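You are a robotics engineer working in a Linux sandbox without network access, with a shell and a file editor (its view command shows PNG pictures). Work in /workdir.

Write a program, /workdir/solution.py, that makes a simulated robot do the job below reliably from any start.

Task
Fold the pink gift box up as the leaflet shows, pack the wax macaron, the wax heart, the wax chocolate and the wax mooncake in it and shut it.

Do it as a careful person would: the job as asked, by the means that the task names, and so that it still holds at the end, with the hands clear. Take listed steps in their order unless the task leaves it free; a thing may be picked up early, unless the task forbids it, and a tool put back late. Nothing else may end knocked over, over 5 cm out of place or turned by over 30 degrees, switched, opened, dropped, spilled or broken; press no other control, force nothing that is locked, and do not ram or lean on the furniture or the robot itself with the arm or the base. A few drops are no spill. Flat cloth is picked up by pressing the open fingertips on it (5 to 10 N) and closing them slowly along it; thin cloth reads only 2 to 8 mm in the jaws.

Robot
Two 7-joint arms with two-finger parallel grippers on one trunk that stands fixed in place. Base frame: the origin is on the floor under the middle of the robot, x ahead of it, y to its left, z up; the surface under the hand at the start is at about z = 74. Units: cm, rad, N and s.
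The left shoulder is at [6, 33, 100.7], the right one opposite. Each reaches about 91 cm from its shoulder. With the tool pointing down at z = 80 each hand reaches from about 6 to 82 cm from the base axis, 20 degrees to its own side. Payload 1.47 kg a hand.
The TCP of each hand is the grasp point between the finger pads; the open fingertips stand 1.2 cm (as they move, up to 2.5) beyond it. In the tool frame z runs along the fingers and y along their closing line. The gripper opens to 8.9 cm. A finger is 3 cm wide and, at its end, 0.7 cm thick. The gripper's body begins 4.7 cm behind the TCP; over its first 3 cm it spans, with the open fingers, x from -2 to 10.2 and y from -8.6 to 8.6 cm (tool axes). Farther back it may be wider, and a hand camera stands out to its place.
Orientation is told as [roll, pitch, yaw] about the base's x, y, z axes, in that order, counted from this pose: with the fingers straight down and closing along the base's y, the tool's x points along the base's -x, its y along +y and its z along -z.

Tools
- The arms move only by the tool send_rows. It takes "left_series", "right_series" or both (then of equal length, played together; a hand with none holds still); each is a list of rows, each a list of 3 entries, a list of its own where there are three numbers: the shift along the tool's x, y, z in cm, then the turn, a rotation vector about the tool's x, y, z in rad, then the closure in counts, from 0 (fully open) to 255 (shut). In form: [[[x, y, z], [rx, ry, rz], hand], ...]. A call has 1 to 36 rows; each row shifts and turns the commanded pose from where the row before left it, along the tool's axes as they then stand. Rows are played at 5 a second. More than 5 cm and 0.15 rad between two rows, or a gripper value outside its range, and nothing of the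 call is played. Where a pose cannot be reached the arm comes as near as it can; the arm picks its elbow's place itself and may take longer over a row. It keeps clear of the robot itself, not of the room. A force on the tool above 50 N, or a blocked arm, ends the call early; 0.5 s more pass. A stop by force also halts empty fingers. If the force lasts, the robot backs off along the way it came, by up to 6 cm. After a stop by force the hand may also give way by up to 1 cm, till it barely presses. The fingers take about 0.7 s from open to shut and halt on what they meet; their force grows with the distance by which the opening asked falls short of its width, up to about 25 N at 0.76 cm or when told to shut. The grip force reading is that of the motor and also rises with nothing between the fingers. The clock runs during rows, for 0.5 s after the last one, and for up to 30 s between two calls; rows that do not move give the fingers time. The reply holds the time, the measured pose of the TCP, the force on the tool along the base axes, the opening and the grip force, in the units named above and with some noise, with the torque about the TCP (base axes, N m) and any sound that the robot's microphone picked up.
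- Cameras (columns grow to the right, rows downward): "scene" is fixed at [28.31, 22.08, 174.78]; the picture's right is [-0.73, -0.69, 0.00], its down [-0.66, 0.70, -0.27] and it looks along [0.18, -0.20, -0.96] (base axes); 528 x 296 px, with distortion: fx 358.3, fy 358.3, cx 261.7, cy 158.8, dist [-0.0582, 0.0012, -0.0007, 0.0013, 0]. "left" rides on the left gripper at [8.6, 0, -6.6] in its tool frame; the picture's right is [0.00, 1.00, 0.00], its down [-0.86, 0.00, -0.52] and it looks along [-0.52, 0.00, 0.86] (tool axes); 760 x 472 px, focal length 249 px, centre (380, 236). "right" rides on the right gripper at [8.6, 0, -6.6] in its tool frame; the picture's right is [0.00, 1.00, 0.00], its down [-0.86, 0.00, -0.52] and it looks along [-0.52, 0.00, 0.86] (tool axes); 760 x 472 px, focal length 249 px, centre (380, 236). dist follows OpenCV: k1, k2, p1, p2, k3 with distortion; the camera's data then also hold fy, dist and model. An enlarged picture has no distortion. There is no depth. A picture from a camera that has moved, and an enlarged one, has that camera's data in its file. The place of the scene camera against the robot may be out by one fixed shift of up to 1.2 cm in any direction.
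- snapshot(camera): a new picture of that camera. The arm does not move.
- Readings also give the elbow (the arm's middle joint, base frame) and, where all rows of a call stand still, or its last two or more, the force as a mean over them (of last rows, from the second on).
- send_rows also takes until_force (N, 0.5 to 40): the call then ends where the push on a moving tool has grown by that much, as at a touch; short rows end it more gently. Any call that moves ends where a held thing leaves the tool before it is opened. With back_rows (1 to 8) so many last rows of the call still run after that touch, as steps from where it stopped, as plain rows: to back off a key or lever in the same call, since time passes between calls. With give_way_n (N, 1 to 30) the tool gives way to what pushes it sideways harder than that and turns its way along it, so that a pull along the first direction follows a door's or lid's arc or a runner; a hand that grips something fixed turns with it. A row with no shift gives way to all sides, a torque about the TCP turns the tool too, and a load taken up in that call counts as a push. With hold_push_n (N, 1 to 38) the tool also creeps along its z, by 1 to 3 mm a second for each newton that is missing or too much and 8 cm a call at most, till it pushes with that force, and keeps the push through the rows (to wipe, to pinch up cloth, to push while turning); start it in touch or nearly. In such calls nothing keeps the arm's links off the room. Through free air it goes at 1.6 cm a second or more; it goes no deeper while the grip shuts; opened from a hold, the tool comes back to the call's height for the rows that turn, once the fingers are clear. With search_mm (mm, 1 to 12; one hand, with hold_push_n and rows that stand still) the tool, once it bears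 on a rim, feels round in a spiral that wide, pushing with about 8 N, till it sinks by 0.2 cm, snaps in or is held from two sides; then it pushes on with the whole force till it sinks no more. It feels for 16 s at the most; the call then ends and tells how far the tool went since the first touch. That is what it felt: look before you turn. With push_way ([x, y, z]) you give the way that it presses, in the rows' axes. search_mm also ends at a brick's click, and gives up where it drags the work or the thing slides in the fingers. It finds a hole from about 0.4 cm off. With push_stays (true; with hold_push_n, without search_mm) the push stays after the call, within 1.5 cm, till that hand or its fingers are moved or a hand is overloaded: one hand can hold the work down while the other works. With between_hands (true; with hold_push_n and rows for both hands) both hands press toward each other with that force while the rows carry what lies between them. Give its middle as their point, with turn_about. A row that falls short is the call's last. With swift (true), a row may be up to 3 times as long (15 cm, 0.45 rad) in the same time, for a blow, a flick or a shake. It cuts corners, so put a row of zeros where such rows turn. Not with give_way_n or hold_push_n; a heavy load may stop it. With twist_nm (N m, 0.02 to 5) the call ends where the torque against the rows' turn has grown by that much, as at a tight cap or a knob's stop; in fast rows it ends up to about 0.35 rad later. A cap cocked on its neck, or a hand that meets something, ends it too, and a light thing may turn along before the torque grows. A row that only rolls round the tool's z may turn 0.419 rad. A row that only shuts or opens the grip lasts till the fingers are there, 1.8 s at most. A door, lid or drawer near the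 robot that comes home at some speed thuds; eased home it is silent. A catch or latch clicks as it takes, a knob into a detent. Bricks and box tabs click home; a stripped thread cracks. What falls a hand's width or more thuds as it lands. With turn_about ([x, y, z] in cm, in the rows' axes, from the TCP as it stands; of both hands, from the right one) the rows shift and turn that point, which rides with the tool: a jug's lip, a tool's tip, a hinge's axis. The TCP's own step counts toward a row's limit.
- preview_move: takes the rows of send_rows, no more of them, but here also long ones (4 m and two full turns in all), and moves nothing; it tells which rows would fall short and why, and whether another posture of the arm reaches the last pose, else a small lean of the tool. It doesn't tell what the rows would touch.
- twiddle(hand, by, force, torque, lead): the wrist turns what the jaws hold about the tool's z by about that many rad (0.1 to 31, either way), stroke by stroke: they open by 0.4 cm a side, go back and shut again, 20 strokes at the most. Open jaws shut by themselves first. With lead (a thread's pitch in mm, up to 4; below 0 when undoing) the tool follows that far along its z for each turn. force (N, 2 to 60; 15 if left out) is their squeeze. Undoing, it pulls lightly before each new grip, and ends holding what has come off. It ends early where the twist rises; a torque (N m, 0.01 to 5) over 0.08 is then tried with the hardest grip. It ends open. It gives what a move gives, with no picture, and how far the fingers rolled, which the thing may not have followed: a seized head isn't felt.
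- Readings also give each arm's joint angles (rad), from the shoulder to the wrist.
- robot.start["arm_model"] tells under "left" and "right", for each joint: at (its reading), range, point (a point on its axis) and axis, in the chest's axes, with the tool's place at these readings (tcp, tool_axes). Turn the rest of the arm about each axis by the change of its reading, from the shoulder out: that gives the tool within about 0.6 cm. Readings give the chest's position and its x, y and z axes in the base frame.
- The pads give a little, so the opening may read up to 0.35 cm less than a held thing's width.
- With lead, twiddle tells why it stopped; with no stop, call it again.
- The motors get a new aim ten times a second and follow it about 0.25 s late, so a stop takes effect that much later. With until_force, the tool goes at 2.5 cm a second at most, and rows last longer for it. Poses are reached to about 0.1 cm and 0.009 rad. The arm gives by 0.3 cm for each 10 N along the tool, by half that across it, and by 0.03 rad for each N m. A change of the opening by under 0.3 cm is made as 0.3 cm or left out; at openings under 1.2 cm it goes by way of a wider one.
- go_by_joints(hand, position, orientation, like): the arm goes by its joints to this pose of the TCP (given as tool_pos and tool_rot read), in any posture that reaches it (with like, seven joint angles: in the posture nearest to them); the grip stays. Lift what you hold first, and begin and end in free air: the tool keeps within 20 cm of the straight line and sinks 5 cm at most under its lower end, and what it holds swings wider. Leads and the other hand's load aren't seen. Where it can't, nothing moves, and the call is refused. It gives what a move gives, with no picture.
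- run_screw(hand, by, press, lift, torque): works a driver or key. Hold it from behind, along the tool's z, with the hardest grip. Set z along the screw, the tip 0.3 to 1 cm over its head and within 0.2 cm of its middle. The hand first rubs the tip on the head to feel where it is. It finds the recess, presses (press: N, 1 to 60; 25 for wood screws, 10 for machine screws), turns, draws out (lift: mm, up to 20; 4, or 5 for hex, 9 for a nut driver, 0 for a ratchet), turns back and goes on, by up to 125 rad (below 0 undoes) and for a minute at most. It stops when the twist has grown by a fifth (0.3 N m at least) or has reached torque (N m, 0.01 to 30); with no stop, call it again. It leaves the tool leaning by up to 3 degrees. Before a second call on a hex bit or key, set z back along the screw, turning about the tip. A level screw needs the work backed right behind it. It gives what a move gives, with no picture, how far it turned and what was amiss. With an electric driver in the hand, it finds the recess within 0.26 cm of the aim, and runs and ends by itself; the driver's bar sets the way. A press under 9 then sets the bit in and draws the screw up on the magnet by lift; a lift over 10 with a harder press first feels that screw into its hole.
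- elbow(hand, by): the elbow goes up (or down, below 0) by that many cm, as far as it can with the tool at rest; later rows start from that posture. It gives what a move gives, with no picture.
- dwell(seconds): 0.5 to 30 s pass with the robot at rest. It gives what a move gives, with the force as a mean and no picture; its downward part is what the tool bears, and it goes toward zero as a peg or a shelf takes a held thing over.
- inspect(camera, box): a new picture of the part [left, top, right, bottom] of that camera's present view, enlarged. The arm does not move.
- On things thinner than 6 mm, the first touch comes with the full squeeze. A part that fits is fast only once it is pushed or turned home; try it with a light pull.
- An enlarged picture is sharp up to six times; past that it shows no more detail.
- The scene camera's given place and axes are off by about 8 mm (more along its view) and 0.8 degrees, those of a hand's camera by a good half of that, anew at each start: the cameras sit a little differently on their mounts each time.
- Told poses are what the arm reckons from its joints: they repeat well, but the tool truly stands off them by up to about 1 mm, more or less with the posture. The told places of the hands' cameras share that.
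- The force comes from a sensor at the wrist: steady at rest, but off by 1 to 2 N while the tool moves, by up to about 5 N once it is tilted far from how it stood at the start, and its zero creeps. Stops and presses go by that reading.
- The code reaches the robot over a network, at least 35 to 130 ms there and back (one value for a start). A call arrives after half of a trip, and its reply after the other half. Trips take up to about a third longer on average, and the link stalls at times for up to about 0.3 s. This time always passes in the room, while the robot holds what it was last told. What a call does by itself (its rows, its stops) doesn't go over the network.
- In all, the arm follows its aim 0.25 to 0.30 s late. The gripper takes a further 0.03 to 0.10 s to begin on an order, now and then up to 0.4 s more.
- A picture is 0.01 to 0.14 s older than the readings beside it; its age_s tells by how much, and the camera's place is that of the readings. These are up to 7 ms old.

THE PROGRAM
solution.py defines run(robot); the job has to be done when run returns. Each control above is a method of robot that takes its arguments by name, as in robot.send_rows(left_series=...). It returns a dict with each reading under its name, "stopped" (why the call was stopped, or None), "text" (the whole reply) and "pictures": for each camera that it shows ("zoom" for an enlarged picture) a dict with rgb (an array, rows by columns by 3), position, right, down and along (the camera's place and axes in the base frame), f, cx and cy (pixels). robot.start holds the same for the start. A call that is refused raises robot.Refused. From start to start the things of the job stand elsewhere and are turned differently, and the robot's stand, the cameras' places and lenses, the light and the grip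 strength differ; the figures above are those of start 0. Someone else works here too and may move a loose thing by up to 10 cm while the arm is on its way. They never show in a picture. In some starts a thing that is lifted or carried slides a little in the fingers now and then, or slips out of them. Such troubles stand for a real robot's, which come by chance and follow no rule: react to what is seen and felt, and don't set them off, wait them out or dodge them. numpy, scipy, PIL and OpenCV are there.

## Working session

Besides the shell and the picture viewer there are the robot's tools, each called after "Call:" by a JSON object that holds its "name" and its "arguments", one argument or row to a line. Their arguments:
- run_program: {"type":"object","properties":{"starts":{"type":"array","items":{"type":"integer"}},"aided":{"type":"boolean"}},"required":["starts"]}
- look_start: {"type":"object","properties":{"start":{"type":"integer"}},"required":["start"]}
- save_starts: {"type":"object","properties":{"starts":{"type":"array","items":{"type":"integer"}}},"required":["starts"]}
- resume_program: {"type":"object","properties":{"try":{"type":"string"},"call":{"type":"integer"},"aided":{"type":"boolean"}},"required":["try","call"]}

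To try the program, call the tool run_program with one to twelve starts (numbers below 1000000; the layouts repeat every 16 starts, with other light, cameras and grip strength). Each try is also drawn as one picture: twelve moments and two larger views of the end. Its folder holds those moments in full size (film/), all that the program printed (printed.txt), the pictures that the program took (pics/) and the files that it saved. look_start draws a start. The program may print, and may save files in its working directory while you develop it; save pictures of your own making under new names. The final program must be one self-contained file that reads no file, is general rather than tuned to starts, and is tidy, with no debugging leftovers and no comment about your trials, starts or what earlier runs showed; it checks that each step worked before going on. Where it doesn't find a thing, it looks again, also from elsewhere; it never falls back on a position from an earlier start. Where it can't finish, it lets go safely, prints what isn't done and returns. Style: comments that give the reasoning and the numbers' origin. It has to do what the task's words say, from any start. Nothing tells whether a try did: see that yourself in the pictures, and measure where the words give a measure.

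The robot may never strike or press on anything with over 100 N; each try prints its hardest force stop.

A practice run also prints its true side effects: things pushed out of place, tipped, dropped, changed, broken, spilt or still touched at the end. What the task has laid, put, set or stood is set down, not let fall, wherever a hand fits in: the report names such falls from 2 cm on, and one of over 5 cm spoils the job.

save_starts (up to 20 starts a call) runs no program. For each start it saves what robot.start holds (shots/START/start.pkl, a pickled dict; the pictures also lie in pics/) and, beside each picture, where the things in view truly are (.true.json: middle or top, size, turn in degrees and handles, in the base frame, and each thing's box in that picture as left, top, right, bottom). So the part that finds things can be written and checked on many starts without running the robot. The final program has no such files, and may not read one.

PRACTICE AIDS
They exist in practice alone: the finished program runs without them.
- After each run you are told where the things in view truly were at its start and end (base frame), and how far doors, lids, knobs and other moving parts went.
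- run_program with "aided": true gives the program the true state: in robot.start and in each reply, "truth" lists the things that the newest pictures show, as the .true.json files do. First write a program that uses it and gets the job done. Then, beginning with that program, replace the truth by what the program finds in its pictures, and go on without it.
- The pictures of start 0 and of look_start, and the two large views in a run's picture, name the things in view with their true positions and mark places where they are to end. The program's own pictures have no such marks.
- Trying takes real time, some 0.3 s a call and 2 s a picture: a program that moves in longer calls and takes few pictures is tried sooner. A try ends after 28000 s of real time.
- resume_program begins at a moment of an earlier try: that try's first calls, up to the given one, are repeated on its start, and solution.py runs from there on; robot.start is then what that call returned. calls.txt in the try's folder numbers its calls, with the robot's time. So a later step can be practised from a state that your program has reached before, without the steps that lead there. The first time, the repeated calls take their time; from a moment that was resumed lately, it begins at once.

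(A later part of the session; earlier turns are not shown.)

Call:
{"name": "run_program", "arguments": {
  "starts": [85,86,87,88,89,90,91,92,93,94,95,96]
}}

```text
start 85: the program ran to its end; ended at 978 s after 586 calls; force stops 0; side effects: none; picture: runs/102_start85/film.png
truly, at the start (base frame, cm): pink gift box middle [52.0, 1.0, 74.1], turned -149.0 degrees; wax macaron middle [66.8, 24.0, 75.0], turned -140.0 degrees; pink gift box inside top [52.0, 0.8, 74.3], turned -149.0 degrees; wax heart middle [44.8, 20.3, 74.9], turned -102.0 degrees; wax chocolate middle [65.7, -26.1, 74.8], turned 46.0 degrees; wax mooncake middle [54.2, -24.4, 74.9], turned 90.0 degrees; core pin middle [47.0, 30.5, 77.3], turned -90.0 degrees; pink gift box right back ear middle [47.8, -10.6, 74.1], turned to 0.0 degrees (shut 90.0, open 0.0); pink gift box inner wall middle [45.5, 11.6, 74.1], turned to 0.0 degrees (shut 90.0, open 0.0); pink gift box right lid wing middle [52.6, -16.7, 74.1], turned to 0.0 degrees (shut 90.0, open 0.0); pink gift box wall top middle [46.7, 9.7, 74.1], turned to -0.0 degrees (shut 90.0, open 0.0); pink gift box front wall middle [47.9, 7.7, 74.1], turned to -0.0 degrees (shut 90.0, open 0.0); core pin middle [47.0, 34.5, 77.3], turned -90.0 degrees; pink gift box right side middle [43.7, -4.0, 74.1], turned to 0.0 degrees (shut 90.0, open 0.0); pink gift box left front ear middle [56.0, 12.8, 74.1], turned to -0.0 degrees (shut 90.0, open 0.0); pink gift box right front ear middle [39.6, 2.8, 74.1], turned to -0.0 degrees (shut 90.0, open 0.0)
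truly, at the end (base frame, cm): pink gift box middle [47.1, 0.8, 74.1], turned -177.0 degrees; pink gift box inside top [47.2, 0.7, 74.3], turned -177.0 degrees; core pin middle [47.0, 30.5, 77.3], turned -90.0 degrees; core pin middle [47.0, 34.5, 77.3], turned -90.0 degrees; core pin middle [47.0, 38.5, 77.3], turned -90.0 degrees; pin block middle [47.0, 36.5, 75.0], turned -90.0 degrees; brass thumb nut middle [57.0, 32.5, 74.8], turned -90.0 degrees; pink gift box wall top middle [46.8, 6.4, 78.0], turned to 90.9 degrees (shut 90.0, open 0.0); pink gift box front wall middle [46.8, 6.8, 76.1], turned to 89.3 degrees (shut 90.0, open 0.0); pink gift box lid flap middle [46.9, 5.6, 77.0], turned to 86.3 degrees (shut 90.0, open 0.0); pink gift box inner wall middle [46.8, 6.1, 76.1], turned to 89.8 degrees (shut 90.0, open 0.0); pink gift box back wall middle [47.5, -5.2, 76.1], turned to 86.5 degrees (shut 90.0, open 0.0); pink gift box left front ear middle [52.1, 6.7, 76.1], turned to 89.5 degrees (shut 90.0, open 0.0); pink gift box left back ear middle [52.9, -4.4, 76.1], turned to 89.2 degrees (shut 90.0, open 0.0); pink gift box lid middle [47.2, 0.1, 78.3], turned to 91.0 degrees (shut 90.0, open 0.0); pink gift box right lid wing middle [40.1, 0.0, 76.9], turned to 96.8 degrees (shut 90.0, open 0.0)
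truly, parts that move: pink gift box right back ear turns from 90 (shut) to 0 (open) degrees: 0 at the start, -24.7 to 154.6 on the way, 89.2 at the end; pink gift box inner wall turns from 90 (shut) to 0 (open) degrees: 0 at the start, 0 to 107.8 on the way, 89.8 at the end; pink gift box right lid wing turns from 90 (shut) to 0 (open) degrees: 0 at the start, -0.2 to 162.1 on the way, 96.8 at the end; pink gift box wall top turns from 90 (shut) to 0 (open) degrees: -0 at the start, -0.2 to 98.3 on the way, 90.9 at the end; pink gift box front wall turns from 90 (shut) to 0 (open) degrees: -0 at the start, -0 to 90.7 on the way, 89.3 at the end; pink gift box right side turns from 90 (shut) to 0 (open) degrees: 0 at the start, 0 to 144.7 on the way, 89.1 at the end; pink gift box left front ear turns from 90 (shut) to 0 (open) degrees: -0 at the start, -22.8 to 152 on the way, 89.5 at the end; pink gift box right front ear turns from 90 (shut) to 0 (open) degrees: -0 at the start, -24.7 to 153.1 on the way, 89.5 at the end
The box is folded, packed and shut.

start 86: the program ran to its end; ended at 954 s after 546 calls; force stops 0; side effects: none; picture: runs/102_start86/film.png
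truly, at the start (base frame, cm): pink gift box middle [58.9, 0.7, 74.1], turned -180.0 degrees; wax macaron middle [56.9, 24.2, 75.0], turned -178.0 degrees; pink gift box inside top [58.9, 0.5, 74.3], turned -180.0 degrees; wax heart middle [70.4, 27.2, 74.9], turned 27.0 degrees; wax chocolate middle [62.6, -31.1, 74.8], turned -98.0 degrees; wax mooncake middle [55.1, -28.9, 74.9], turned 81.0 degrees; pink gift box right lid wing middle [50.4, -14.8, 74.1], turned to 0.0 degrees (shut 90.0, open 0.0); pink gift box right front ear middle [49.2, 8.6, 74.1], turned to -0.0 degrees (shut 90.0, open 0.0); core pin middle [52.0, 35.5, 77.3], turned -90.0 degrees; pink gift box right back ear middle [49.4, -7.2, 74.1], turned to 0.0 degrees (shut 90.0, open 0.0); pink gift box inner wall middle [58.8, 13.1, 74.1], turned to 0.0 degrees (shut 90.0, open 0.0); pink gift box wall top middle [58.8, 10.9, 74.1], turned to -0.0 degrees (shut 90.0, open 0.0); pink gift box lid middle [59.0, -14.5, 74.1], turned to -0.0 degrees (shut 90.0, open 0.0); pink gift box lid flap middle [59.1, -21.4, 74.1], turned to 0.0 degrees (shut 90.0, open 0.0); core pin middle [52.0, 39.5, 77.3], turned -90.0 degrees; pink gift box right side middle [49.3, 0.6, 74.1], turned to 0.0 degrees (shut 90.0, open 0.0)
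truly, at the end (base frame, cm): pink gift box middle [51.1, 1.1, 74.1], turned -178.0 degrees; pink gift box inside top [51.1, 0.9, 74.3], turned -178.0 degrees; core pin middle [52.0, 35.5, 77.3], turned -90.0 degrees; pin block middle [52.0, 41.5, 75.0], turned -90.0 degrees; brass thumb nut middle [62.0, 37.5, 74.8], turned -90.0 degrees; pink gift box wall top middle [50.9, 6.7, 78.0], turned to 91.8 degrees (shut 90.0, open 0.0); pink gift box front wall middle [50.9, 7.0, 76.1], turned to 89.3 degrees (shut 90.0, open 0.0); pink gift box inner wall middle [50.9, 6.4, 76.1], turned to 88.9 degrees (shut 90.0, open 0.0); pink gift box lid flap middle [50.9, 5.9, 76.5], turned to 84.2 degrees (shut 90.0, open 0.0); brass thumb nut middle [62.0, 45.0, 74.8], turned -90.0 degrees; pink gift box back wall middle [51.4, -4.9, 76.1], turned to 86.7 degrees (shut 90.0, open 0.0); pink gift box left front ear middle [56.1, 6.9, 76.1], turned to 89.5 degrees (shut 90.0, open 0.0); pink gift box right side middle [43.4, 0.8, 76.1], turned to 89.3 degrees (shut 90.0, open 0.0); pink gift box right lid wing middle [44.1, 0.4, 76.6], turned to 95.0 degrees (shut 90.0, open 0.0); pink gift box lid middle [51.1, 0.4, 78.0], turned to 93.3 degrees (shut 90.0, open 0.0); pink gift box left back ear middle [56.8, -4.3, 76.1], turned to 89.2 degrees (shut 90.0, open 0.0)
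truly, parts that move: pink gift box right lid wing turns from 90 (shut) to 0 (open) degrees: 0 at the start, 0 to 162.1 on the way, 95 at the end; pink gift box right front ear turns from 90 (shut) to 0 (open) degrees: -0 at the start, -27.5 to 155.3 on the way, 89.5 at the end; pink gift box right back ear turns from 90 (shut) to 0 (open) degrees: 0 at the start, -27.5 to 152.5 on the way, 89.2 at the end; pink gift box inner wall turns from 90 (shut) to 0 (open) degrees: 0 at the start, 0 to 108.5 on the way, 88.9 at the end; pink gift box wall top turns from 90 (shut) to 0 (open) degrees: -0 at the start, -0.3 to 98.3 on the way, 91.8 at the end; pink gift box lid turns from 90 (shut) to 0 (open) degrees: -0 at the start, -3.1 to 93.4 on the way, 93.3 at the end; pink gift box lid flap turns from 90 (shut) to 0 (open) degrees: 0 at the start, -4.3 to 103.7 on the way, 84.2 at the end; pink gift box right side turns from 90 (shut) to 0 (open) degrees: 0 at the start, 0 to 145.7 on the way, 89.3 at the end
The box is folded, packed and shut.

start 87: the program ran to its end; ended at 44 s after 20 calls; force stops 0; side effects: none; picture: runs/102_start87/film.png
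truly, at the start (base frame, cm): pink gift box middle [59.1, -0.5, 74.1], turned 164.0 degrees; wax macaron middle [56.3, 20.9, 75.0], turned 23.0 degrees; pink gift box inside top [59.1, -0.7, 74.3], turned 164.0 degrees; wax heart middle [69.5, 28.0, 74.9], turned -59.0 degrees; wax chocolate middle [58.4, -31.8, 74.8], turned 64.0 degrees; wax mooncake middle [75.9, -11.6, 74.9], turned 64.0 degrees; pink gift box right front ear middle [52.1, 9.8, 74.1], turned to -0.0 degrees (shut 90.0, open 0.0); pink gift box right lid wing middle [46.6, -13.1, 74.1], turned to 0.0 degrees (shut 90.0, open 0.0); pink gift box right side middle [49.9, 2.1, 74.1], turned to 0.0 degrees (shut 90.0, open 0.0); pink gift box lid flap middle [53.1, -21.8, 74.1], turned to 0.0 degrees (shut 90.0, open 0.0); pink gift box lid middle [55.0, -15.2, 74.1], turned to -0.0 degrees (shut 90.0, open 0.0); pink gift box right back ear middle [47.8, -5.4, 74.1], turned to 0.0 degrees (shut 90.0, open 0.0); pink gift box wall top middle [61.9, 9.2, 74.1], turned to -0.0 degrees (shut 90.0, open 0.0); pink gift box front wall middle [61.3, 7.0, 74.1], turned to -0.0 degrees (shut 90.0, open 0.0); pink gift box inner wall middle [62.5, 11.4, 74.1], turned to 0.0 degrees (shut 90.0, open 0.0); pink gift box back wall middle [57.0, -8.1, 74.1], turned to -0.0 degrees (shut 90.0, open 0.0)
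truly, at the end (base frame, cm): pink gift box middle [59.1, -0.5, 74.1], turned 164.0 degrees; wax macaron middle [56.3, 20.9, 75.0], turned 23.0 degrees; pink gift box inside top [59.1, -0.7, 74.3], turned 164.0 degrees; wax heart middle [69.5, 28.0, 74.9], turned -59.0 degrees; wax chocolate middle [58.4, -31.8, 74.8], turned 64.0 degrees; wax mooncake middle [75.9, -11.6, 74.9], turned 64.0 degrees; core pin middle [57.0, 35.5, 77.3], turned -90.0 degrees; core pin middle [57.0, 39.5, 77.3], turned -90.0 degrees; pink gift box lid flap middle [53.1, -21.8, 74.1], turned to 0.0 degrees (shut 90.0, open 0.0); core pin middle [57.0, 43.5, 77.3], turned -90.0 degrees; pink gift box right lid wing middle [46.6, -13.1, 74.1], turned to 0.0 degrees (shut 90.0, open 0.0); pin block middle [57.0, 41.5, 75.0], turned -90.0 degrees; core pin middle [57.0, 47.5, 77.3], turned -90.0 degrees; pink gift box lid middle [55.0, -15.2, 74.1], turned to -0.0 degrees (shut 90.0, open 0.0); pink gift box right front ear middle [52.1, 9.8, 74.1], turned to -0.0 degrees (shut 90.0, open 0.0); pink gift box left lid wing middle [63.2, -17.8, 74.1], turned to 0.0 degrees (shut 90.0, open 0.0)
truly, parts that move: pink gift box right front ear turns from 90 (shut) to 0 (open) degrees: -0 at the start, -0 to -0 on the way, -0 at the end; pink gift box right lid wing turns from 90 (shut) to 0 (open) degrees: 0 at the start, 0 to 0 on the way, 0 at the end; pink gift box right side turns from 90 (shut) to 0 (open) degrees: 0 at the start, 0 to 0 on the way, 0 at the end; pink gift box lid flap turns from 90 (shut) to 0 (open) degrees: 0 at the start, 0 to 0 on the way, 0 at the end; pink gift box lid turns from 90 (shut) to 0 (open) degrees: -0 at the start, -0 to -0 on the way, -0 at the end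; pink gift box right back ear turns from 90 (shut) to 0 (open) degrees: 0 at the start, 0 to 0 on the way, 0 at the end; pink gift box wall top turns from 90 (shut) to 0 (open) degrees: -0 at the start, -0 to -0 on the way, -0 at the end; pink gift box front wall turns from 90 (shut) to 0 (open) degrees: -0 at the start, -0 to -0 on the way, -0 at the end
Stopped, since not found: mooncake. Not done: lay the blank ready; fold the sides up; fold the ears in; raise the front wall; roll it over; raise the back wall; fold the wings and the flap in; pack the sweets; shut the lid.

start 88: the program ran to its end; ended at 1008 s after 592 calls; force stops 0; side effects: none; picture: runs/102_start88/film.png
truly, at the start (base frame, cm): pink gift box middle [64.3, 4.9, 74.1], turned -171.0 degrees; wax macaron middle [56.9, 24.8, 75.0], turned 175.0 degrees; pink gift box inside top [64.3, 4.7, 74.3], turned -171.0 degrees; wax heart middle [67.6, 28.0, 74.9], turned -36.0 degrees; wax chocolate middle [52.8, -19.4, 74.8], turned -59.0 degrees; wax mooncake middle [46.1, -16.2, 74.9], turned -165.0 degrees; core pin middle [52.0, 35.5, 77.3], turned -90.0 degrees; core pin middle [52.0, 39.5, 77.3], turned -90.0 degrees; pink gift box right front ear middle [53.6, 11.3, 74.1], turned to -0.0 degrees (shut 90.0, open 0.0); core pin middle [52.0, 43.5, 77.3], turned -90.0 degrees; pink gift box inner wall middle [62.4, 17.2, 74.1], turned to 0.0 degrees (shut 90.0, open 0.0); pin block middle [52.0, 41.5, 75.0], turned -90.0 degrees; pink gift box wall top middle [62.8, 14.9, 74.1], turned to -0.0 degrees (shut 90.0, open 0.0); brass thumb nut middle [62.0, 37.5, 74.8], turned -90.0 degrees; pink gift box front wall middle [63.1, 12.7, 74.1], turned to -0.0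 degrees (shut 90.0, open 0.0); core pin middle [52.0, 47.5, 77.3], turned -90.0 degrees
truly, at the end (base frame, cm): pink gift box middle [51.1, 1.4, 74.1], turned -177.0 degrees; pink gift box inside top [51.1, 1.2, 74.3], turned -177.0 degrees; core pin middle [52.0, 35.5, 77.3], turned -90.0 degrees; pin block middle [52.0, 41.5, 75.0], turned -90.0 degrees; brass thumb nut middle [62.0, 37.5, 74.8], turned -90.0 degrees; pink gift box wall top middle [50.9, 7.0, 78.0], turned to 92.2 degrees (shut 90.0, open 0.0); pink gift box front wall middle [50.8, 7.3, 76.1], turned to 89.3 degrees (shut 90.0, open 0.0); pink gift box inner wall middle [50.9, 6.6, 76.1], turned to 88.4 degrees (shut 90.0, open 0.0); pink gift box lid flap middle [50.9, 6.2, 76.5], turned to 84.0 degrees (shut 90.0, open 0.0); brass thumb nut middle [62.0, 45.0, 74.8], turned -90.0 degrees; pink gift box left front ear middle [56.1, 7.2, 76.1], turned to 89.5 degrees (shut 90.0, open 0.0); pink gift box back wall middle [51.4, -4.6, 76.1], turned to 86.8 degrees (shut 90.0, open 0.0); pink gift box right side middle [43.5, 1.0, 76.1], turned to 89.3 degrees (shut 90.0, open 0.0); pink gift box right lid wing middle [44.1, 0.6, 76.6], turned to 96.0 degrees (shut 90.0, open 0.0); pink gift box lid middle [51.2, 0.7, 78.0], turned to 93.5 degrees (shut 90.0, open 0.0); pink gift box left back ear middle [56.8, -4.0, 76.1], turned to 89.2 degrees (shut 90.0, open 0.0)
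truly, parts that move: pink gift box right front ear turns from 90 (shut) to 0 (open) degrees: -0 at the start, -33.2 to 153 on the way, 89.5 at the end; pink gift box inner wall turns from 90 (shut) to 0 (open) degrees: 0 at the start, 0 to 109.4 on the way, 88.4 at the end; pink gift box wall top turns from 90 (shut) to 0 (open) degrees: -0 at the start, -0.1 to 98.5 on the way, 92.2 at the end; pink gift box front wall turns from 90 (shut) to 0 (open) degrees: -0 at the start, -0.1 to 90.9 on the way, 89.3 at the end; pink gift box right side turns from 90 (shut) to 0 (open) degrees: 0 at the start, 0 to 147.5 on the way, 89.3 at the end; pink gift box right lid wing turns from 90 (shut) to 0 (open) degrees: 0 at the start, -0.3 to 161.6 on the way, 96 at the end; pink gift box right back ear turns from 90 (shut) to 0 (open) degrees: 0 at the start, -33.1 to 151.2 on the way, 89.2 at the end; pink gift box lid flap turns from 90 (shut) to 0 (open) degrees: 0 at the start, -7.4 to 104.5 on the way, 84 at the end
The box is folded, packed and shut.

start 89: the program ran to its end; ended at 963 s after 543 calls; force stops 0; side effects: none; picture: runs/102_start89/film.png
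truly, at the start (base frame, cm): pink gift box middle [46.4, 0.0, 74.1], turned -164.0 degrees; wax macaron middle [45.6, 20.5, 75.0], turned 79.0 degrees; pink gift box inside top [46.5, -0.2, 74.3], turned -164.0 degrees; wax heart middle [54.6, 22.4, 74.9], turned 20.0 degrees; wax chocolate middle [70.8, -28.2, 74.8], turned 135.0 degrees; wax mooncake middle [51.2, -42.5, 74.9], turned -19.0 degrees; pink gift box wall top middle [43.7, 9.8, 74.1], turned to -0.0 degrees (shut 90.0, open 0.0); pink gift box inner wall middle [43.1, 12.0, 74.1], turned to 0.0 degrees (shut 90.0, open 0.0); pink gift box front wall middle [44.3, 7.6, 74.1], turned to -0.0 degrees (shut 90.0, open 0.0); pink gift box right lid wing middle [42.3, -17.2, 74.1], turned to 0.0 degrees (shut 90.0, open 0.0); pink gift box left front ear middle [53.5, 10.3, 74.1], turned to -0.0 degrees (shut 90.0, open 0.0); pink gift box right back ear middle [39.3, -10.1, 74.1], turned to 0.0 degrees (shut 90.0, open 0.0); pink gift box lid middle [50.5, -14.7, 74.1], turned to -0.0 degrees (shut 90.0, open 0.0); pink gift box right front ear middle [35.0, 5.1, 74.1], turned to -0.0 degrees (shut 90.0, open 0.0); pink gift box lid flap middle [52.4, -21.3, 74.1], turned to 0.0 degrees (shut 90.0, open 0.0); pink gift box left side middle [55.7, 2.6, 74.1], turned to 0.0 degrees (shut 90.0, open 0.0)
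truly, at the end (base frame, cm): pink gift box middle [48.4, 1.2, 74.1], turned -179.0 degrees; pink gift box inside top [48.4, 1.1, 74.3], turned -179.0 degrees; core pin middle [42.0, 30.5, 77.3], turned -90.0 degrees; core pin middle [42.0, 34.5, 77.3], turned -90.0 degrees; core pin middle [42.0, 38.5, 77.3], turned -90.0 degrees; core pin middle [42.0, 42.5, 77.3], turned -90.0 degrees; pin block middle [42.0, 36.5, 75.0], turned -90.0 degrees; brass thumb nut middle [52.0, 32.5, 74.8], turned -90.0 degrees; brass thumb nut middle [52.0, 40.0, 74.8], turned -90.0 degrees; pink gift box wall top middle [48.3, 6.8, 78.0], turned to 91.4 degrees (shut 90.0, open 0.0); pink gift box front wall middle [48.3, 7.2, 76.1], turned to 89.3 degrees (shut 90.0, open 0.0); pink gift box inner wall middle [48.3, 6.5, 76.1], turned to 89.3 degrees (shut 90.0, open 0.0); pink gift box lid flap middle [48.3, 6.0, 76.6], turned to 84.3 degrees (shut 90.0, open 0.0); pink gift box left front ear middle [53.5, 6.9, 76.1], turned to 89.5 degrees (shut 90.0, open 0.0); pink gift box back wall middle [48.6, -4.8, 76.1], turned to 86.7 degrees (shut 90.0, open 0.0); pink gift box left back ear middle [54.0, -4.2, 76.1], turned to 89.2 degrees (shut 90.0, open 0.0)
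truly, parts that move: pink gift box wall top turns from 90 (shut) to 0 (open) degrees: -0 at the start, -0.2 to 98.3 on the way, 91.4 at the end; pink gift box inner wall turns from 90 (shut) to 0 (open) degrees: 0 at the start, 0 to 107.6 on the way, 89.3 at the end; pink gift box front wall turns from 90 (shut) to 0 (open) degrees: -0 at the start, -0 to 90.8 on the way, 89.3 at the end; pink gift box right lid wing turns from 90 (shut) to 0 (open) degrees: 0 at the start, -0.2 to 160.7 on the way, 91.2 at the end; pink gift box left front ear turns from 90 (shut) to 0 (open) degrees: -0 at the start, -21.5 to 152.1 on the way, 89.5 at the end; pink gift box right back ear turns from 90 (shut) to 0 (open) degrees: 0 at the start, -41.1 to 154.6 on the way, 89.2 at the end; pink gift box lid turns from 90 (shut) to 0 (open) degrees: -0 at the start, -1.2 to 93.2 on the way, 93.1 at the end; pink gift box right front ear turns from 90 (shut) to 0 (open) degrees: -0 at the start, -41.2 to 155.6 on the way, 89.5 at the end
The box is folded, packed and shut.

start 90: the program ran to its end; ended at 1047 s after 611 calls; force stops 0; side effects: none; picture: runs/102_start90/film.png
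truly, at the start (base frame, cm): pink gift box middle [55.3, 0.3, 74.1], turned -147.0 degrees; wax macaron middle [55.9, 21.9, 75.0], turned 170.0 degrees; pink gift box inside top [55.4, 0.1, 74.3], turned -147.0 degrees; wax heart middle [46.3, 19.3, 74.9], turned 171.0 degrees; wax chocolate middle [47.9, -17.9, 74.8], turned 169.0 degrees; wax mooncake middle [54.8, -31.8, 74.9], turned -98.0 degrees; pink gift box right back ear middle [51.5, -11.5, 74.1], turned to 0.0 degrees (shut 90.0, open 0.0); core pin middle [47.0, 30.5, 77.3], turned -90.0 degrees; pink gift box right side middle [47.2, -4.9, 74.1], turned to 0.0 degrees (shut 90.0, open 0.0); pink gift box right lid wing middle [56.5, -17.4, 74.1], turned to 0.0 degrees (shut 90.0, open 0.0); core pin middle [47.0, 34.5, 77.3], turned -90.0 degrees; pink gift box inner wall middle [48.6, 10.7, 74.1], turned to 0.0 degrees (shut 90.0, open 0.0); pink gift box wall top middle [49.8, 8.8, 74.1], turned to -0.0 degrees (shut 90.0, open 0.0); pink gift box right front ear middle [42.9, 1.8, 74.1], turned to -0.0 degrees (shut 90.0, open 0.0); pink gift box back wall middle [59.6, -6.3, 74.1], turned to -0.0 degrees (shut 90.0, open 0.0); pink gift box front wall middle [51.1, 6.9, 74.1], turned to -0.0 degrees (shut 90.0, open 0.0)
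truly, at the end (base frame, cm): pink gift box middle [51.7, 1.9, 74.1], turned -180.0 degrees; pink gift box inside top [51.7, 1.8, 74.3], turned -180.0 degrees; core pin middle [47.0, 30.5, 77.3], turned -90.0 degrees; core pin middle [47.0, 34.5, 77.3], turned -90.0 degrees; core pin middle [47.0, 38.5, 77.3], turned -90.0 degrees; core pin middle [47.0, 42.5, 77.3], turned -90.0 degrees; pin block middle [47.0, 36.5, 75.0], turned -90.0 degrees; brass thumb nut middle [57.0, 32.5, 74.8], turned -90.0 degrees; brass thumb nut middle [57.0, 40.0, 74.8], turned -90.0 degrees; pink gift box wall top middle [51.6, 7.5, 78.1], turned to 90.2 degrees (shut 90.0, open 0.0); pink gift box front wall middle [51.6, 7.9, 76.1], turned to 89.3 degrees (shut 90.0, open 0.0); pink gift box lid flap middle [51.6, 6.8, 76.6], turned to 84.4 degrees (shut 90.0, open 0.0); pink gift box inner wall middle [51.6, 7.2, 76.1], turned to 90.4 degrees (shut 90.0, open 0.0); pink gift box left front ear middle [56.9, 7.6, 76.1], turned to 89.5 degrees (shut 90.0, open 0.0); pink gift box back wall middle [51.7, -4.1, 76.1], turned to 86.7 degrees (shut 90.0, open 0.0); pink gift box right side middle [44.0, 1.9, 76.1], turned to 89.1 degrees (shut 90.0, open 0.0)
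truly, parts that move: pink gift box right back ear turns from 90 (shut) to 0 (open) degrees: 0 at the start, -28.3 to 154.5 on the way, 89.2 at the end; pink gift box right side turns from 90 (shut) to 0 (open) degrees: 0 at the start, 0 to 146.5 on the way, 89.1 at the end; pink gift box right lid wing turns from 90 (shut) to 0 (open) degrees: 0 at the start, 0 to 162.9 on the way, 96.8 at the end; pink gift box inner wall turns from 90 (shut) to 0 (open) degrees: 0 at the start, 0 to 106.2 on the way, 90.4 at the end; pink gift box wall top turns from 90 (shut) to 0 (open) degrees: -0 at the start, -0.1 to 98.5 on the way, 90.2 at the end; pink gift box right front ear turns from 90 (shut) to 0 (open) degrees: -0 at the start, -28.4 to 153 on the way, 89.5 at the end; pink gift box back wall turns from 90 (shut) to 0 (open) degrees: -0 at the start, -0.2 to 90.7 on the way, 86.7 at the end; pink gift box front wall turns from 90 (shut) to 0 (open) degrees: -0 at the start, -0.1 to 90.8 on the way, 89.3 at the end
The box is folded, packed and shut.

start 91: the program ran to its end; ended at 955 s after 566 calls; force stops 0; side effects: none; picture: runs/102_start91/film.png
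truly, at the start (base frame, cm): pink gift box middle [47.4, 8.8, 74.1], turned 176.0 degrees; wax macaron middle [38.9, 27.9, 75.0], turned 155.0 degrees; pink gift box inside top [47.4, 8.6, 74.3], turned 176.0 degrees; wax heart middle [59.6, 26.6, 74.9], turned 157.0 degrees; wax chocolate middle [47.3, -26.3, 74.8], turned 99.0 degrees; wax mooncake middle [56.7, -31.0, 74.9], turned -98.0 degrees; pink gift box front wall middle [48.0, 16.6, 74.1], turned to -0.0 degrees (shut 90.0, open 0.0); pink gift box wall top middle [48.2, 18.9, 74.1], turned to -0.0 degrees (shut 90.0, open 0.0); pink gift box inner wall middle [48.3, 21.1, 74.1], turned to 0.0 degrees (shut 90.0, open 0.0); pink gift box right front ear middle [38.4, 17.4, 74.1], turned to -0.0 degrees (shut 90.0, open 0.0); pink gift box left front ear middle [57.6, 16.0, 74.1], turned to -0.0 degrees (shut 90.0, open 0.0); pink gift box right side middle [37.8, 9.4, 74.1], turned to 0.0 degrees (shut 90.0, open 0.0); core pin middle [42.0, 35.5, 77.3], turned -90.0 degrees; pink gift box left side middle [57.0, 8.1, 74.1], turned to 0.0 degrees (shut 90.0, open 0.0); pink gift box back wall middle [46.9, 0.9, 74.1], turned to -0.0 degrees (shut 90.0, open 0.0); core pin middle [42.0, 39.5, 77.3], turned -90.0 degrees
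truly, at the end (base frame, cm): pink gift box middle [47.4, 3.0, 74.1], turned -177.0 degrees; pink gift box inside top [47.4, 2.9, 74.3], turned -177.0 degrees; core pin middle [42.0, 35.5, 77.3], turned -90.0 degrees; core pin middle [42.0, 39.5, 77.3], turned -90.0 degrees; core pin middle [42.0, 43.5, 77.3], turned -90.0 degrees; pin block middle [42.0, 41.5, 75.0], turned -90.0 degrees; brass thumb nut middle [52.0, 37.5, 74.8], turned -90.0 degrees; core pin middle [42.0, 47.5, 77.3], turned -90.0 degrees; pink gift box wall top middle [47.2, 8.6, 78.0], turned to 92.1 degrees (shut 90.0, open 0.0); pink gift box front wall middle [47.2, 9.0, 76.1], turned to 89.3 degrees (shut 90.0, open 0.0); pink gift box inner wall middle [47.2, 8.3, 76.1], turned to 88.6 degrees (shut 90.0, open 0.0); pink gift box lid flap middle [47.2, 7.8, 76.5], turned to 84.2 degrees (shut 90.0, open 0.0); pink gift box left front ear middle [52.4, 8.9, 76.1], turned to 89.5 degrees (shut 90.0, open 0.0); pink gift box lid middle [47.5, 2.3, 78.0], turned to 93.3 degrees (shut 90.0, open 0.0); pink gift box right lid wing middle [40.4, 2.2, 76.6], turned to 95.9 degrees (shut 90.0, open 0.0); pink gift box right side middle [39.8, 2.7, 76.1], turned to 89.3 degrees (shut 90.0, open 0.0)
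truly, parts that move: pink gift box front wall turns from 90 (shut) to 0 (open) degrees: -0 at the start, -0.1 to 90.8 on the way, 89.3 at the end; pink gift box wall top turns from 90 (shut) to 0 (open) degrees: -0 at the start, -0.2 to 98.5 on the way, 92.1 at the end; pink gift box inner wall turns from 90 (shut) to 0 (open) degrees: 0 at the start, 0 to 108.8 on the way, 88.6 at the end; pink gift box right front ear turns from 90 (shut) to 0 (open) degrees: -0 at the start, -38.8 to 154.7 on the way, 89.5 at the end; pink gift box left front ear turns from 90 (shut) to 0 (open) degrees: -0 at the start, -22 to 151.3 on the way, 89.5 at the end; pink gift box right side turns from 90 (shut) to 0 (open) degrees: 0 at the start, 0 to 148.8 on the way, 89.3 at the end; pink gift box left side turns from 90 (shut) to 0 (open) degrees: 0 at the start, 0 to 143.7 on the way, 89.3 at the end; pink gift box back wall turns from 90 (shut) to 0 (open) degrees: -0 at the start, -0.1 to 90.7 on the way, 86.8 at the end
The box is folded, packed and shut.

start 92: the program ran to its end; ended at 918 s after 539 calls; force stops 0; side effects: none; picture: runs/102_start92/film.png
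truly, at the start (base frame, cm): pink gift box middle [50.7, 4.9, 74.1], turned 162.0 degrees; wax macaron middle [41.5, 26.8, 75.0], turned 9.0 degrees; pink gift box inside top [50.7, 4.8, 74.3], turned 162.0 degrees; wax heart middle [53.2, 25.3, 74.9], turned 79.0 degrees; wax chocolate middle [65.7, -35.4, 74.8], turned 74.0 degrees; wax mooncake middle [68.8, -28.9, 74.9], turned -93.0 degrees; pink gift box lid flap middle [43.9, -16.1, 74.1], turned to 0.0 degrees (shut 90.0, open 0.0); pink gift box lid middle [46.0, -9.6, 74.1], turned to -0.0 degrees (shut 90.0, open 0.0); pink gift box right lid wing middle [37.8, -7.1, 74.1], turned to 0.0 degrees (shut 90.0, open 0.0); pink gift box left lid wing middle [54.1, -12.4, 74.1], turned to 0.0 degrees (shut 90.0, open 0.0); pink gift box back wall middle [48.3, -2.6, 74.1], turned to -0.0 degrees (shut 90.0, open 0.0); pink gift box right front ear middle [44.1, 15.5, 74.1], turned to -0.0 degrees (shut 90.0, open 0.0); pink gift box right back ear middle [39.2, 0.5, 74.1], turned to 0.0 degrees (shut 90.0, open 0.0); pink gift box left back ear middle [57.4, -5.5, 74.1], turned to 0.0 degrees (shut 90.0, open 0.0); core pin middle [47.0, 35.5, 77.3], turned -90.0 degrees; pink gift box right side middle [41.6, 7.9, 74.1], turned to 0.0 degrees (shut 90.0, open 0.0)
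truly, at the end (base frame, cm): pink gift box middle [50.8, 0.0, 74.1], turned -175.0 degrees; pink gift box inside top [50.8, -0.1, 74.3], turned -175.0 degrees; core pin middle [47.0, 35.5, 77.3], turned -90.0 degrees; core pin middle [47.0, 39.5, 77.3], turned -90.0 degrees; pin block middle [47.0, 41.5, 75.0], turned -90.0 degrees; brass thumb nut middle [57.0, 37.5, 74.8], turned -90.0 degrees; brass thumb nut middle [57.0, 45.0, 74.8], turned -90.0 degrees; pink gift box wall top middle [50.3, 5.6, 78.0], turned to 91.7 degrees (shut 90.0, open 0.0); pink gift box front wall middle [50.3, 6.0, 76.1], turned to 89.3 degrees (shut 90.0, open 0.0); pink gift box back wall middle [51.3, -6.0, 76.1], turned to 86.9 degrees (shut 90.0, open 0.0); pink gift box inner wall middle [50.3, 5.3, 76.1], turned to 89.0 degrees (shut 90.0, open 0.0); pink gift box lid flap middle [50.4, 4.8, 76.2], turned to 82.7 degrees (shut 90.0, open 0.0); pink gift box left front ear middle [55.6, 6.0, 76.1], turned to 89.5 degrees (shut 90.0, open 0.0); pink gift box right lid wing middle [43.8, -1.0, 76.5], turned to 96.1 degrees (shut 90.0, open 0.0); pink gift box left back ear middle [56.7, -5.1, 76.1], turned to 89.2 degrees (shut 90.0, open 0.0); pink gift box lid middle [50.8, -0.7, 77.9], turned to 94.8 degrees (shut 90.0, open 0.0)
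truly, parts that move: pink gift box lid flap turns from 90 (shut) to 0 (open) degrees: 0 at the start, -2 to 106.6 on the way, 82.7 at the end; pink gift box lid turns from 90 (shut) to 0 (open) degrees: -0 at the start, -0.4 to 94.9 on the way, 94.8 at the end; pink gift box right lid wing turns from 90 (shut) to 0 (open) degrees: 0 at the start, 0 to 161.9 on the way, 96.1 at the end; pink gift box left lid wing turns from 90 (shut) to 0 (open) degrees: 0 at the start, -0.3 to 162.9 on the way, 96.5 at the end; pink gift box back wall turns from 90 (shut) to 0 (open) degrees: -0 at the start, -0 to 90.7 on the way, 86.9 at the end; pink gift box right front ear turns from 90 (shut) to 0 (open) degrees: -0 at the start, -35.1 to 154.6 on the way, 89.5 at the end; pink gift box right back ear turns from 90 (shut) to 0 (open) degrees: 0 at the start, -35 to 153.8 on the way, 89.2 at the end; pink gift box left back ear turns from 90 (shut) to 0 (open) degrees: 0 at the start, -20.6 to 151.2 on the way, 89.2 at the end
The box is folded, packed and shut.

start 93: the program ran to its end; ended at 972 s after 553 calls; force stops 0; side effects: none; picture: runs/102_start93/film.png
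truly, at the start (base frame, cm): pink gift box middle [47.9, 1.2, 74.1], turned -166.0 degrees; wax macaron middle [37.7, 25.3, 75.0], turned 164.0 degrees; pink gift box inside top [47.9, 1.0, 74.3], turned -166.0 degrees; wax heart middle [53.5, 25.8, 74.9], turned 42.0 degrees; wax chocolate middle [50.7, -27.2, 74.8], turned -28.0 degrees; wax mooncake middle [64.5, -29.8, 74.9], turned -53.0 degrees; pink gift box left front ear middle [55.3, 11.3, 74.1], turned to -0.0 degrees (shut 90.0, open 0.0); pink gift box inner wall middle [44.9, 13.3, 74.1], turned to 0.0 degrees (shut 90.0, open 0.0); pink gift box wall top middle [45.5, 11.1, 74.1], turned to -0.0 degrees (shut 90.0, open 0.0); pink gift box front wall middle [46.0, 8.9, 74.1], turned to -0.0 degrees (shut 90.0, open 0.0); pink gift box left side middle [57.2, 3.5, 74.1], turned to 0.0 degrees (shut 90.0, open 0.0); core pin middle [42.0, 35.5, 77.3], turned -90.0 degrees; pink gift box right front ear middle [36.7, 6.7, 74.1], turned to -0.0 degrees (shut 90.0, open 0.0); brass thumb nut middle [52.0, 37.5, 74.8], turned -90.0 degrees; core pin middle [42.0, 39.5, 77.3], turned -90.0 degrees; pink gift box left back ear middle [59.1, -4.1, 74.1], turned to 0.0 degrees (shut 90.0, open 0.0)
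truly, at the end (base frame, cm): pink gift box middle [47.7, 2.5, 74.1], turned -178.0 degrees; pink gift box inside top [47.8, 2.4, 74.3], turned -178.0 degrees; core pin middle [42.0, 35.5, 77.3], turned -90.0 degrees; core pin middle [42.0, 39.5, 77.3], turned -90.0 degrees; core pin middle [42.0, 43.5, 77.3], turned -90.0 degrees; pin block middle [42.0, 41.5, 75.0], turned -90.0 degrees; brass thumb nut middle [52.0, 37.5, 74.8], turned -90.0 degrees; core pin middle [42.0, 47.5, 77.3], turned -90.0 degrees; brass thumb nut middle [52.0, 45.0, 74.8], turned -90.0 degrees; pink gift box wall top middle [47.5, 8.1, 78.0], turned to 93.2 degrees (shut 90.0, open 0.0); pink gift box front wall middle [47.5, 8.5, 76.1], turned to 89.3 degrees (shut 90.0, open 0.0); pink gift box inner wall middle [47.5, 7.8, 76.1], turned to 87.5 degrees (shut 90.0, open 0.0); pink gift box lid flap middle [47.6, 7.4, 76.4], turned to 83.8 degrees (shut 90.0, open 0.0); pink gift box left front ear middle [52.8, 8.3, 76.1], turned to 89.5 degrees (shut 90.0, open 0.0); pink gift box back wall middle [48.0, -3.5, 76.1], turned to 86.8 degrees (shut 90.0, open 0.0); pink gift box lid middle [47.8, 1.8, 78.0], turned to 93.7 degrees (shut 90.0, open 0.0)
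truly, parts that move: pink gift box left front ear turns from 90 (shut) to 0 (open) degrees: -0 at the start, -20.1 to 152.5 on the way, 89.5 at the end; pink gift box inner wall turns from 90 (shut) to 0 (open) degrees: 0 at the start, 0 to 107.5 on the way, 87.5 at the end; pink gift box wall top turns from 90 (shut) to 0 (open) degrees: -0 at the start, -0.1 to 98.3 on the way, 93.2 at the end; pink gift box front wall turns from 90 (shut) to 0 (open) degrees: -0 at the start, -0 to 90.8 on the way, 89.3 at the end; pink gift box left side turns from 90 (shut) to 0 (open) degrees: 0 at the start, 0 to 143 on the way, 89.5 at the end; pink gift box right front ear turns from 90 (shut) to 0 (open) degrees: -0 at the start, -44.3 to 152.9 on the way, 89.5 at the end; pink gift box left back ear turns from 90 (shut) to 0 (open) degrees: 0 at the start, -20 to 152.3 on the way, 89.2 at the end; pink gift box right lid wing turns from 90 (shut) to 0 (open) degrees: 0 at the start, 0 to 162.2 on the way, 96.4 at the end
The box is folded, packed and shut.

start 94: the program ran to its end; ended at 990 s after 591 calls; force stops 0; side effects: none; picture: runs/102_start94/film.png
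truly, at the start (base frame, cm): pink gift box middle [63.1, 4.4, 74.1], turned 160.0 degrees; wax macaron middle [71.9, 28.5, 75.0], turned -45.0 degrees; pink gift box inside top [63.1, 4.3, 74.3], turned 160.0 degrees; wax heart middle [57.0, 25.4, 74.9], turned -31.0 degrees; wax chocolate middle [53.9, -22.6, 74.8], turned -170.0 degrees; wax mooncake middle [56.1, -28.9, 74.9], turned -151.0 degrees; pink gift box lid flap middle [55.6, -16.4, 74.1], turned to 0.0 degrees (shut 90.0, open 0.0); pink gift box right front ear middle [56.8, 15.2, 74.1], turned to -0.0 degrees (shut 90.0, open 0.0); pink gift box right side middle [54.1, 7.7, 74.1], turned to 0.0 degrees (shut 90.0, open 0.0); pink gift box lid middle [57.9, -9.9, 74.1], turned to -0.0 degrees (shut 90.0, open 0.0); core pin middle [52.0, 35.5, 77.3], turned -90.0 degrees; pink gift box right lid wing middle [49.8, -7.2, 74.1], turned to 0.0 degrees (shut 90.0, open 0.0); pink gift box left lid wing middle [66.0, -13.0, 74.1], turned to 0.0 degrees (shut 90.0, open 0.0); pink gift box right back ear middle [51.5, 0.3, 74.1], turned to 0.0 degrees (shut 90.0, open 0.0); core pin middle [52.0, 39.5, 77.3], turned -90.0 degrees; pink gift box front wall middle [65.8, 11.8, 74.1], turned to -0.0 degrees (shut 90.0, open 0.0)
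truly, at the end (base frame, cm): pink gift box middle [52.3, 0.9, 74.1], turned -177.0 degrees; pink gift box inside top [52.3, 0.7, 74.3], turned -177.0 degrees; core pin middle [52.0, 35.5, 77.3], turned -90.0 degrees; core pin middle [52.0, 39.5, 77.3], turned -90.0 degrees; core pin middle [52.0, 43.5, 77.3], turned -90.0 degrees; pin block middle [52.0, 41.5, 75.0], turned -90.0 degrees; core pin middle [52.0, 47.5, 77.3], turned -90.0 degrees; brass thumb nut middle [62.0, 37.5, 74.8], turned -90.0 degrees; pink gift box wall top middle [52.0, 6.5, 78.0], turned to 90.9 degrees (shut 90.0, open 0.0); pink gift box front wall middle [51.9, 6.8, 76.1], turned to 89.3 degrees (shut 90.0, open 0.0); pink gift box inner wall middle [52.0, 6.2, 76.1], turned to 89.8 degrees (shut 90.0, open 0.0); pink gift box lid flap middle [52.0, 5.7, 76.5], turned to 84.2 degrees (shut 90.0, open 0.0); brass thumb nut middle [62.0, 45.0, 74.8], turned -90.0 degrees; pink gift box back wall middle [52.6, -5.1, 76.1], turned to 86.7 degrees (shut 90.0, open 0.0); pink gift box left front ear middle [57.2, 6.8, 76.1], turned to 89.5 degrees (shut 90.0, open 0.0); pink gift box right side middle [44.6, 0.5, 76.1], turned to 89.2 degrees (shut 90.0, open 0.0)
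truly, parts that move: pink gift box lid flap turns from 90 (shut) to 0 (open) degrees: 0 at the start, -7.2 to 105.2 on the way, 84.2 at the end; pink gift box right front ear turns from 90 (shut) to 0 (open) degrees: -0 at the start, -27.2 to 154.3 on the way, 89.5 at the end; pink gift box right side turns from 90 (shut) to 0 (open) degrees: 0 at the start, -0.8 to 145.6 on the way, 89.2 at the end; pink gift box lid turns from 90 (shut) to 0 (open) degrees: -0 at the start, -3.2 to 93.4 on the way, 93.3 at the end; pink gift box right lid wing turns from 90 (shut) to 0 (open) degrees: 0 at the start, -0.1 to 162.5 on the way, 96.5 at the end; pink gift box left lid wing turns from 90 (shut) to 0 (open) degrees: 0 at the start, -0.3 to 160.8 on the way, 91.3 at the end; pink gift box right back ear turns from 90 (shut) to 0 (open) degrees: 0 at the start, -27.2 to 152.2 on the way, 89.2 at the end; pink gift box front wall turns from 90 (shut) to 0 (open) degrees: -0 at the start, -0.1 to 90.8 on the way, 89.3 at the end
The box is folded, packed and shut.

start 95: the program ran to its end; ended at 943 s after 540 calls; force stops 0; side effects: none; picture: runs/102_start95/film.png
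truly, at the start (base frame, cm): pink gift box middle [50.9, 0.7, 74.1], turned -172.0 degrees; wax macaron middle [67.8, 24.8, 75.0], turned -24.0 degrees; pink gift box inside top [50.9, 0.6, 74.3], turned -172.0 degrees; wax heart middle [53.1, 23.1, 74.9], turned -122.0 degrees; wax chocolate middle [56.0, -31.1, 74.8], turned -4.0 degrees; wax mooncake middle [66.3, -30.9, 74.9], turned 6.0 degrees; core pin middle [47.0, 30.5, 77.3], turned -90.0 degrees; core pin middle [47.0, 34.5, 77.3], turned -90.0 degrees; pink gift box inner wall middle [49.2, 13.0, 74.1], turned to 0.0 degrees (shut 90.0, open 0.0); pink gift box wall top middle [49.5, 10.8, 74.1], turned to -0.0 degrees (shut 90.0, open 0.0); pink gift box front wall middle [49.8, 8.5, 74.1], turned to -0.0 degrees (shut 90.0, open 0.0); pink gift box right front ear middle [40.3, 7.3, 74.1], turned to -0.0 degrees (shut 90.0, open 0.0); core pin middle [47.0, 38.5, 77.3], turned -90.0 degrees; pin block middle [47.0, 36.5, 75.0], turned -90.0 degrees; brass thumb nut middle [57.0, 32.5, 74.8], turned -90.0 degrees; pink gift box left front ear middle [59.3, 10.0, 74.1], turned to -0.0 degrees (shut 90.0, open 0.0)
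truly, at the end (base frame, cm): pink gift box middle [47.0, 1.1, 74.1], turned -177.0 degrees; pink gift box inside top [47.1, 0.9, 74.3], turned -177.0 degrees; core pin middle [47.0, 30.5, 77.3], turned -90.0 degrees; core pin middle [47.0, 34.5, 77.3], turned -90.0 degrees; core pin middle [47.0, 38.5, 77.3], turned -90.0 degrees; pin block middle [47.0, 36.5, 75.0], turned -90.0 degrees; brass thumb nut middle [57.0, 32.5, 74.8], turned -90.0 degrees; brass thumb nut middle [57.0, 40.0, 74.8], turned -90.0 degrees; pink gift box wall top middle [46.8, 6.7, 78.0], turned to 92.1 degrees (shut 90.0, open 0.0); pink gift box front wall middle [46.7, 7.0, 76.1], turned to 89.3 degrees (shut 90.0, open 0.0); pink gift box inner wall middle [46.8, 6.3, 76.1], turned to 88.5 degrees (shut 90.0, open 0.0); pink gift box lid flap middle [46.8, 5.9, 76.5], turned to 84.1 degrees (shut 90.0, open 0.0); pink gift box left front ear middle [52.0, 6.9, 76.1], turned to 89.5 degrees (shut 90.0, open 0.0); pink gift box back wall middle [47.4, -5.0, 76.1], turned to 86.8 degrees (shut 90.0, open 0.0); pink gift box left back ear middle [52.8, -4.3, 76.1], turned to 89.2 degrees (shut 90.0, open 0.0); pink gift box lid middle [47.1, 0.3, 78.0], turned to 93.4 degrees (shut 90.0, open 0.0)
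truly, parts that move: pink gift box inner wall turns from 90 (shut) to 0 (open) degrees: 0 at the start, 0 to 108.5 on the way, 88.5 at the end; pink gift box wall top turns from 90 (shut) to 0 (open) degrees: -0 at the start, -0.2 to 98.7 on the way, 92.1 at the end; pink gift box front wall turns from 90 (shut) to 0 (open) degrees: -0 at the start, -0.1 to 90.9 on the way, 89.3 at the end; pink gift box right front ear turns from 90 (shut) to 0 (open) degrees: -0 at the start, -28.2 to 152.6 on the way, 89.5 at the end; pink gift box left front ear turns from 90 (shut) to 0 (open) degrees: -0 at the start, -18.4 to 152.3 on the way, 89.5 at the end; pink gift box right lid wing turns from 90 (shut) to 0 (open) degrees: 0 at the start, -0.1 to 165.4 on the way, 98.5 at the end; pink gift box lid flap turns from 90 (shut) to 0 (open) degrees: 0 at the start, -2 to 106.3 on the way, 84.1 at the end; pink gift box lid turns from 90 (shut) to 0 (open) degrees: -0 at the start, -2.1 to 93.5 on the way, 93.4 at the end
The box is folded, packed and shut.

start 96: the program ran to its end; ended at 904 s after 560 calls; force stops 0; side effects: none; picture: runs/102_start96/film.png
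truly, at the start (base frame, cm): pink gift box middle [49.5, -2.1, 74.1], turned -167.0 degrees; wax macaron middle [52.2, 24.8, 75.0], turned -151.0 degrees; pink gift box inside top [49.5, -2.2, 74.3], turned -167.0 degrees; wax heart middle [64.6, 36.2, 74.9], turned 125.0 degrees; wax chocolate middle [62.0, -28.6, 74.8], turned 67.0 degrees; wax mooncake middle [43.3, -27.6, 74.9], turned -128.0 degrees; pink gift box right lid wing middle [44.7, -19.1, 74.1], turned to 0.0 degrees (shut 90.0, open 0.0); pink gift box right back ear middle [42.0, -11.9, 74.1], turned to 0.0 degrees (shut 90.0, open 0.0); pink gift box lid middle [53.0, -16.9, 74.1], turned to -0.0 degrees (shut 90.0, open 0.0); pink gift box back wall middle [51.3, -9.7, 74.1], turned to -0.0 degrees (shut 90.0, open 0.0); pink gift box lid flap middle [54.6, -23.6, 74.1], turned to 0.0 degrees (shut 90.0, open 0.0); pink gift box right side middle [40.1, -4.3, 74.1], turned to 0.0 degrees (shut 90.0, open 0.0); pink gift box inner wall middle [46.6, 10.0, 74.1], turned to 0.0 degrees (shut 90.0, open 0.0); core pin middle [47.0, 35.5, 77.3], turned -90.0 degrees; pink gift box wall top middle [47.1, 7.8, 74.1], turned to -0.0 degrees (shut 90.0, open 0.0); pink gift box left lid wing middle [61.5, -15.1, 74.1], turned to 0.0 degrees (shut 90.0, open 0.0)
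truly, at the end (base frame, cm): pink gift box middle [46.6, 1.5, 74.1], turned -179.0 degrees; pink gift box inside top [46.6, 1.3, 74.3], turned -179.0 degrees; core pin middle [47.0, 35.5, 77.3], turned -90.0 degrees; core pin middle [47.0, 39.5, 77.3], turned -90.0 degrees; core pin middle [47.0, 43.5, 77.3], turned -90.0 degrees; pin block middle [47.0, 41.5, 75.0], turned -90.0 degrees; core pin middle [47.0, 47.5, 77.3], turned -90.0 degrees; pink gift box wall top middle [46.5, 7.1, 78.0], turned to 91.1 degrees (shut 90.0, open 0.0); pink gift box front wall middle [46.5, 7.4, 76.1], turned to 89.3 degrees (shut 90.0, open 0.0); pink gift box inner wall middle [46.5, 6.7, 76.1], turned to 89.5 degrees (shut 90.0, open 0.0); pink gift box lid flap middle [46.6, 6.3, 76.5], turned to 84.1 degrees (shut 90.0, open 0.0); pink gift box back wall middle [46.7, -4.6, 76.1], turned to 86.8 degrees (shut 90.0, open 0.0); pink gift box left back ear middle [52.2, -4.0, 76.1], turned to 89.2 degrees (shut 90.0, open 0.0); pink gift box lid middle [46.7, 0.7, 78.0], turned to 93.4 degrees (shut 90.0, open 0.0); pink gift box right lid wing middle [39.6, 0.9, 76.6], turned to 96.1 degrees (shut 90.0, open 0.0); pink gift box right side middle [39.0, 1.3, 76.1], turned to 89.2 degrees (shut 90.0, open 0.0)
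truly, parts that move: pink gift box right lid wing turns from 90 (shut) to 0 (open) degrees: 0 at the start, -0.1 to 162 on the way, 96.1 at the end; pink gift box right back ear turns from 90 (shut) to 0 (open) degrees: 0 at the start, -28.5 to 152.3 on the way, 89.2 at the end; pink gift box lid turns from 90 (shut) to 0 (open) degrees: -0 at the start, -3.1 to 93.5 on the way, 93.4 at the end; pink gift box back wall turns from 90 (shut) to 0 (open) degrees: -0 at the start, -0 to 90.6 on the way, 86.8 at the end; pink gift box lid flap turns from 90 (shut) to 0 (open) degrees: 0 at the start, -2.2 to 105.9 on the way, 84.1 at the end; pink gift box right side turns from 90 (shut) to 0 (open) degrees: 0 at the start, 0 to 146.5 on the way, 89.2 at the end; pink gift box inner wall turns from 90 (shut) to 0 (open) degrees: 0 at the start, 0 to 107.3 on the way, 89.5 at the end; pink gift box wall top turns from 90 (shut) to 0 (open) degrees: -0 at the start, -0.1 to 98.5 on the way, 91.1 at the end
The box is folded, packed and shut.
```

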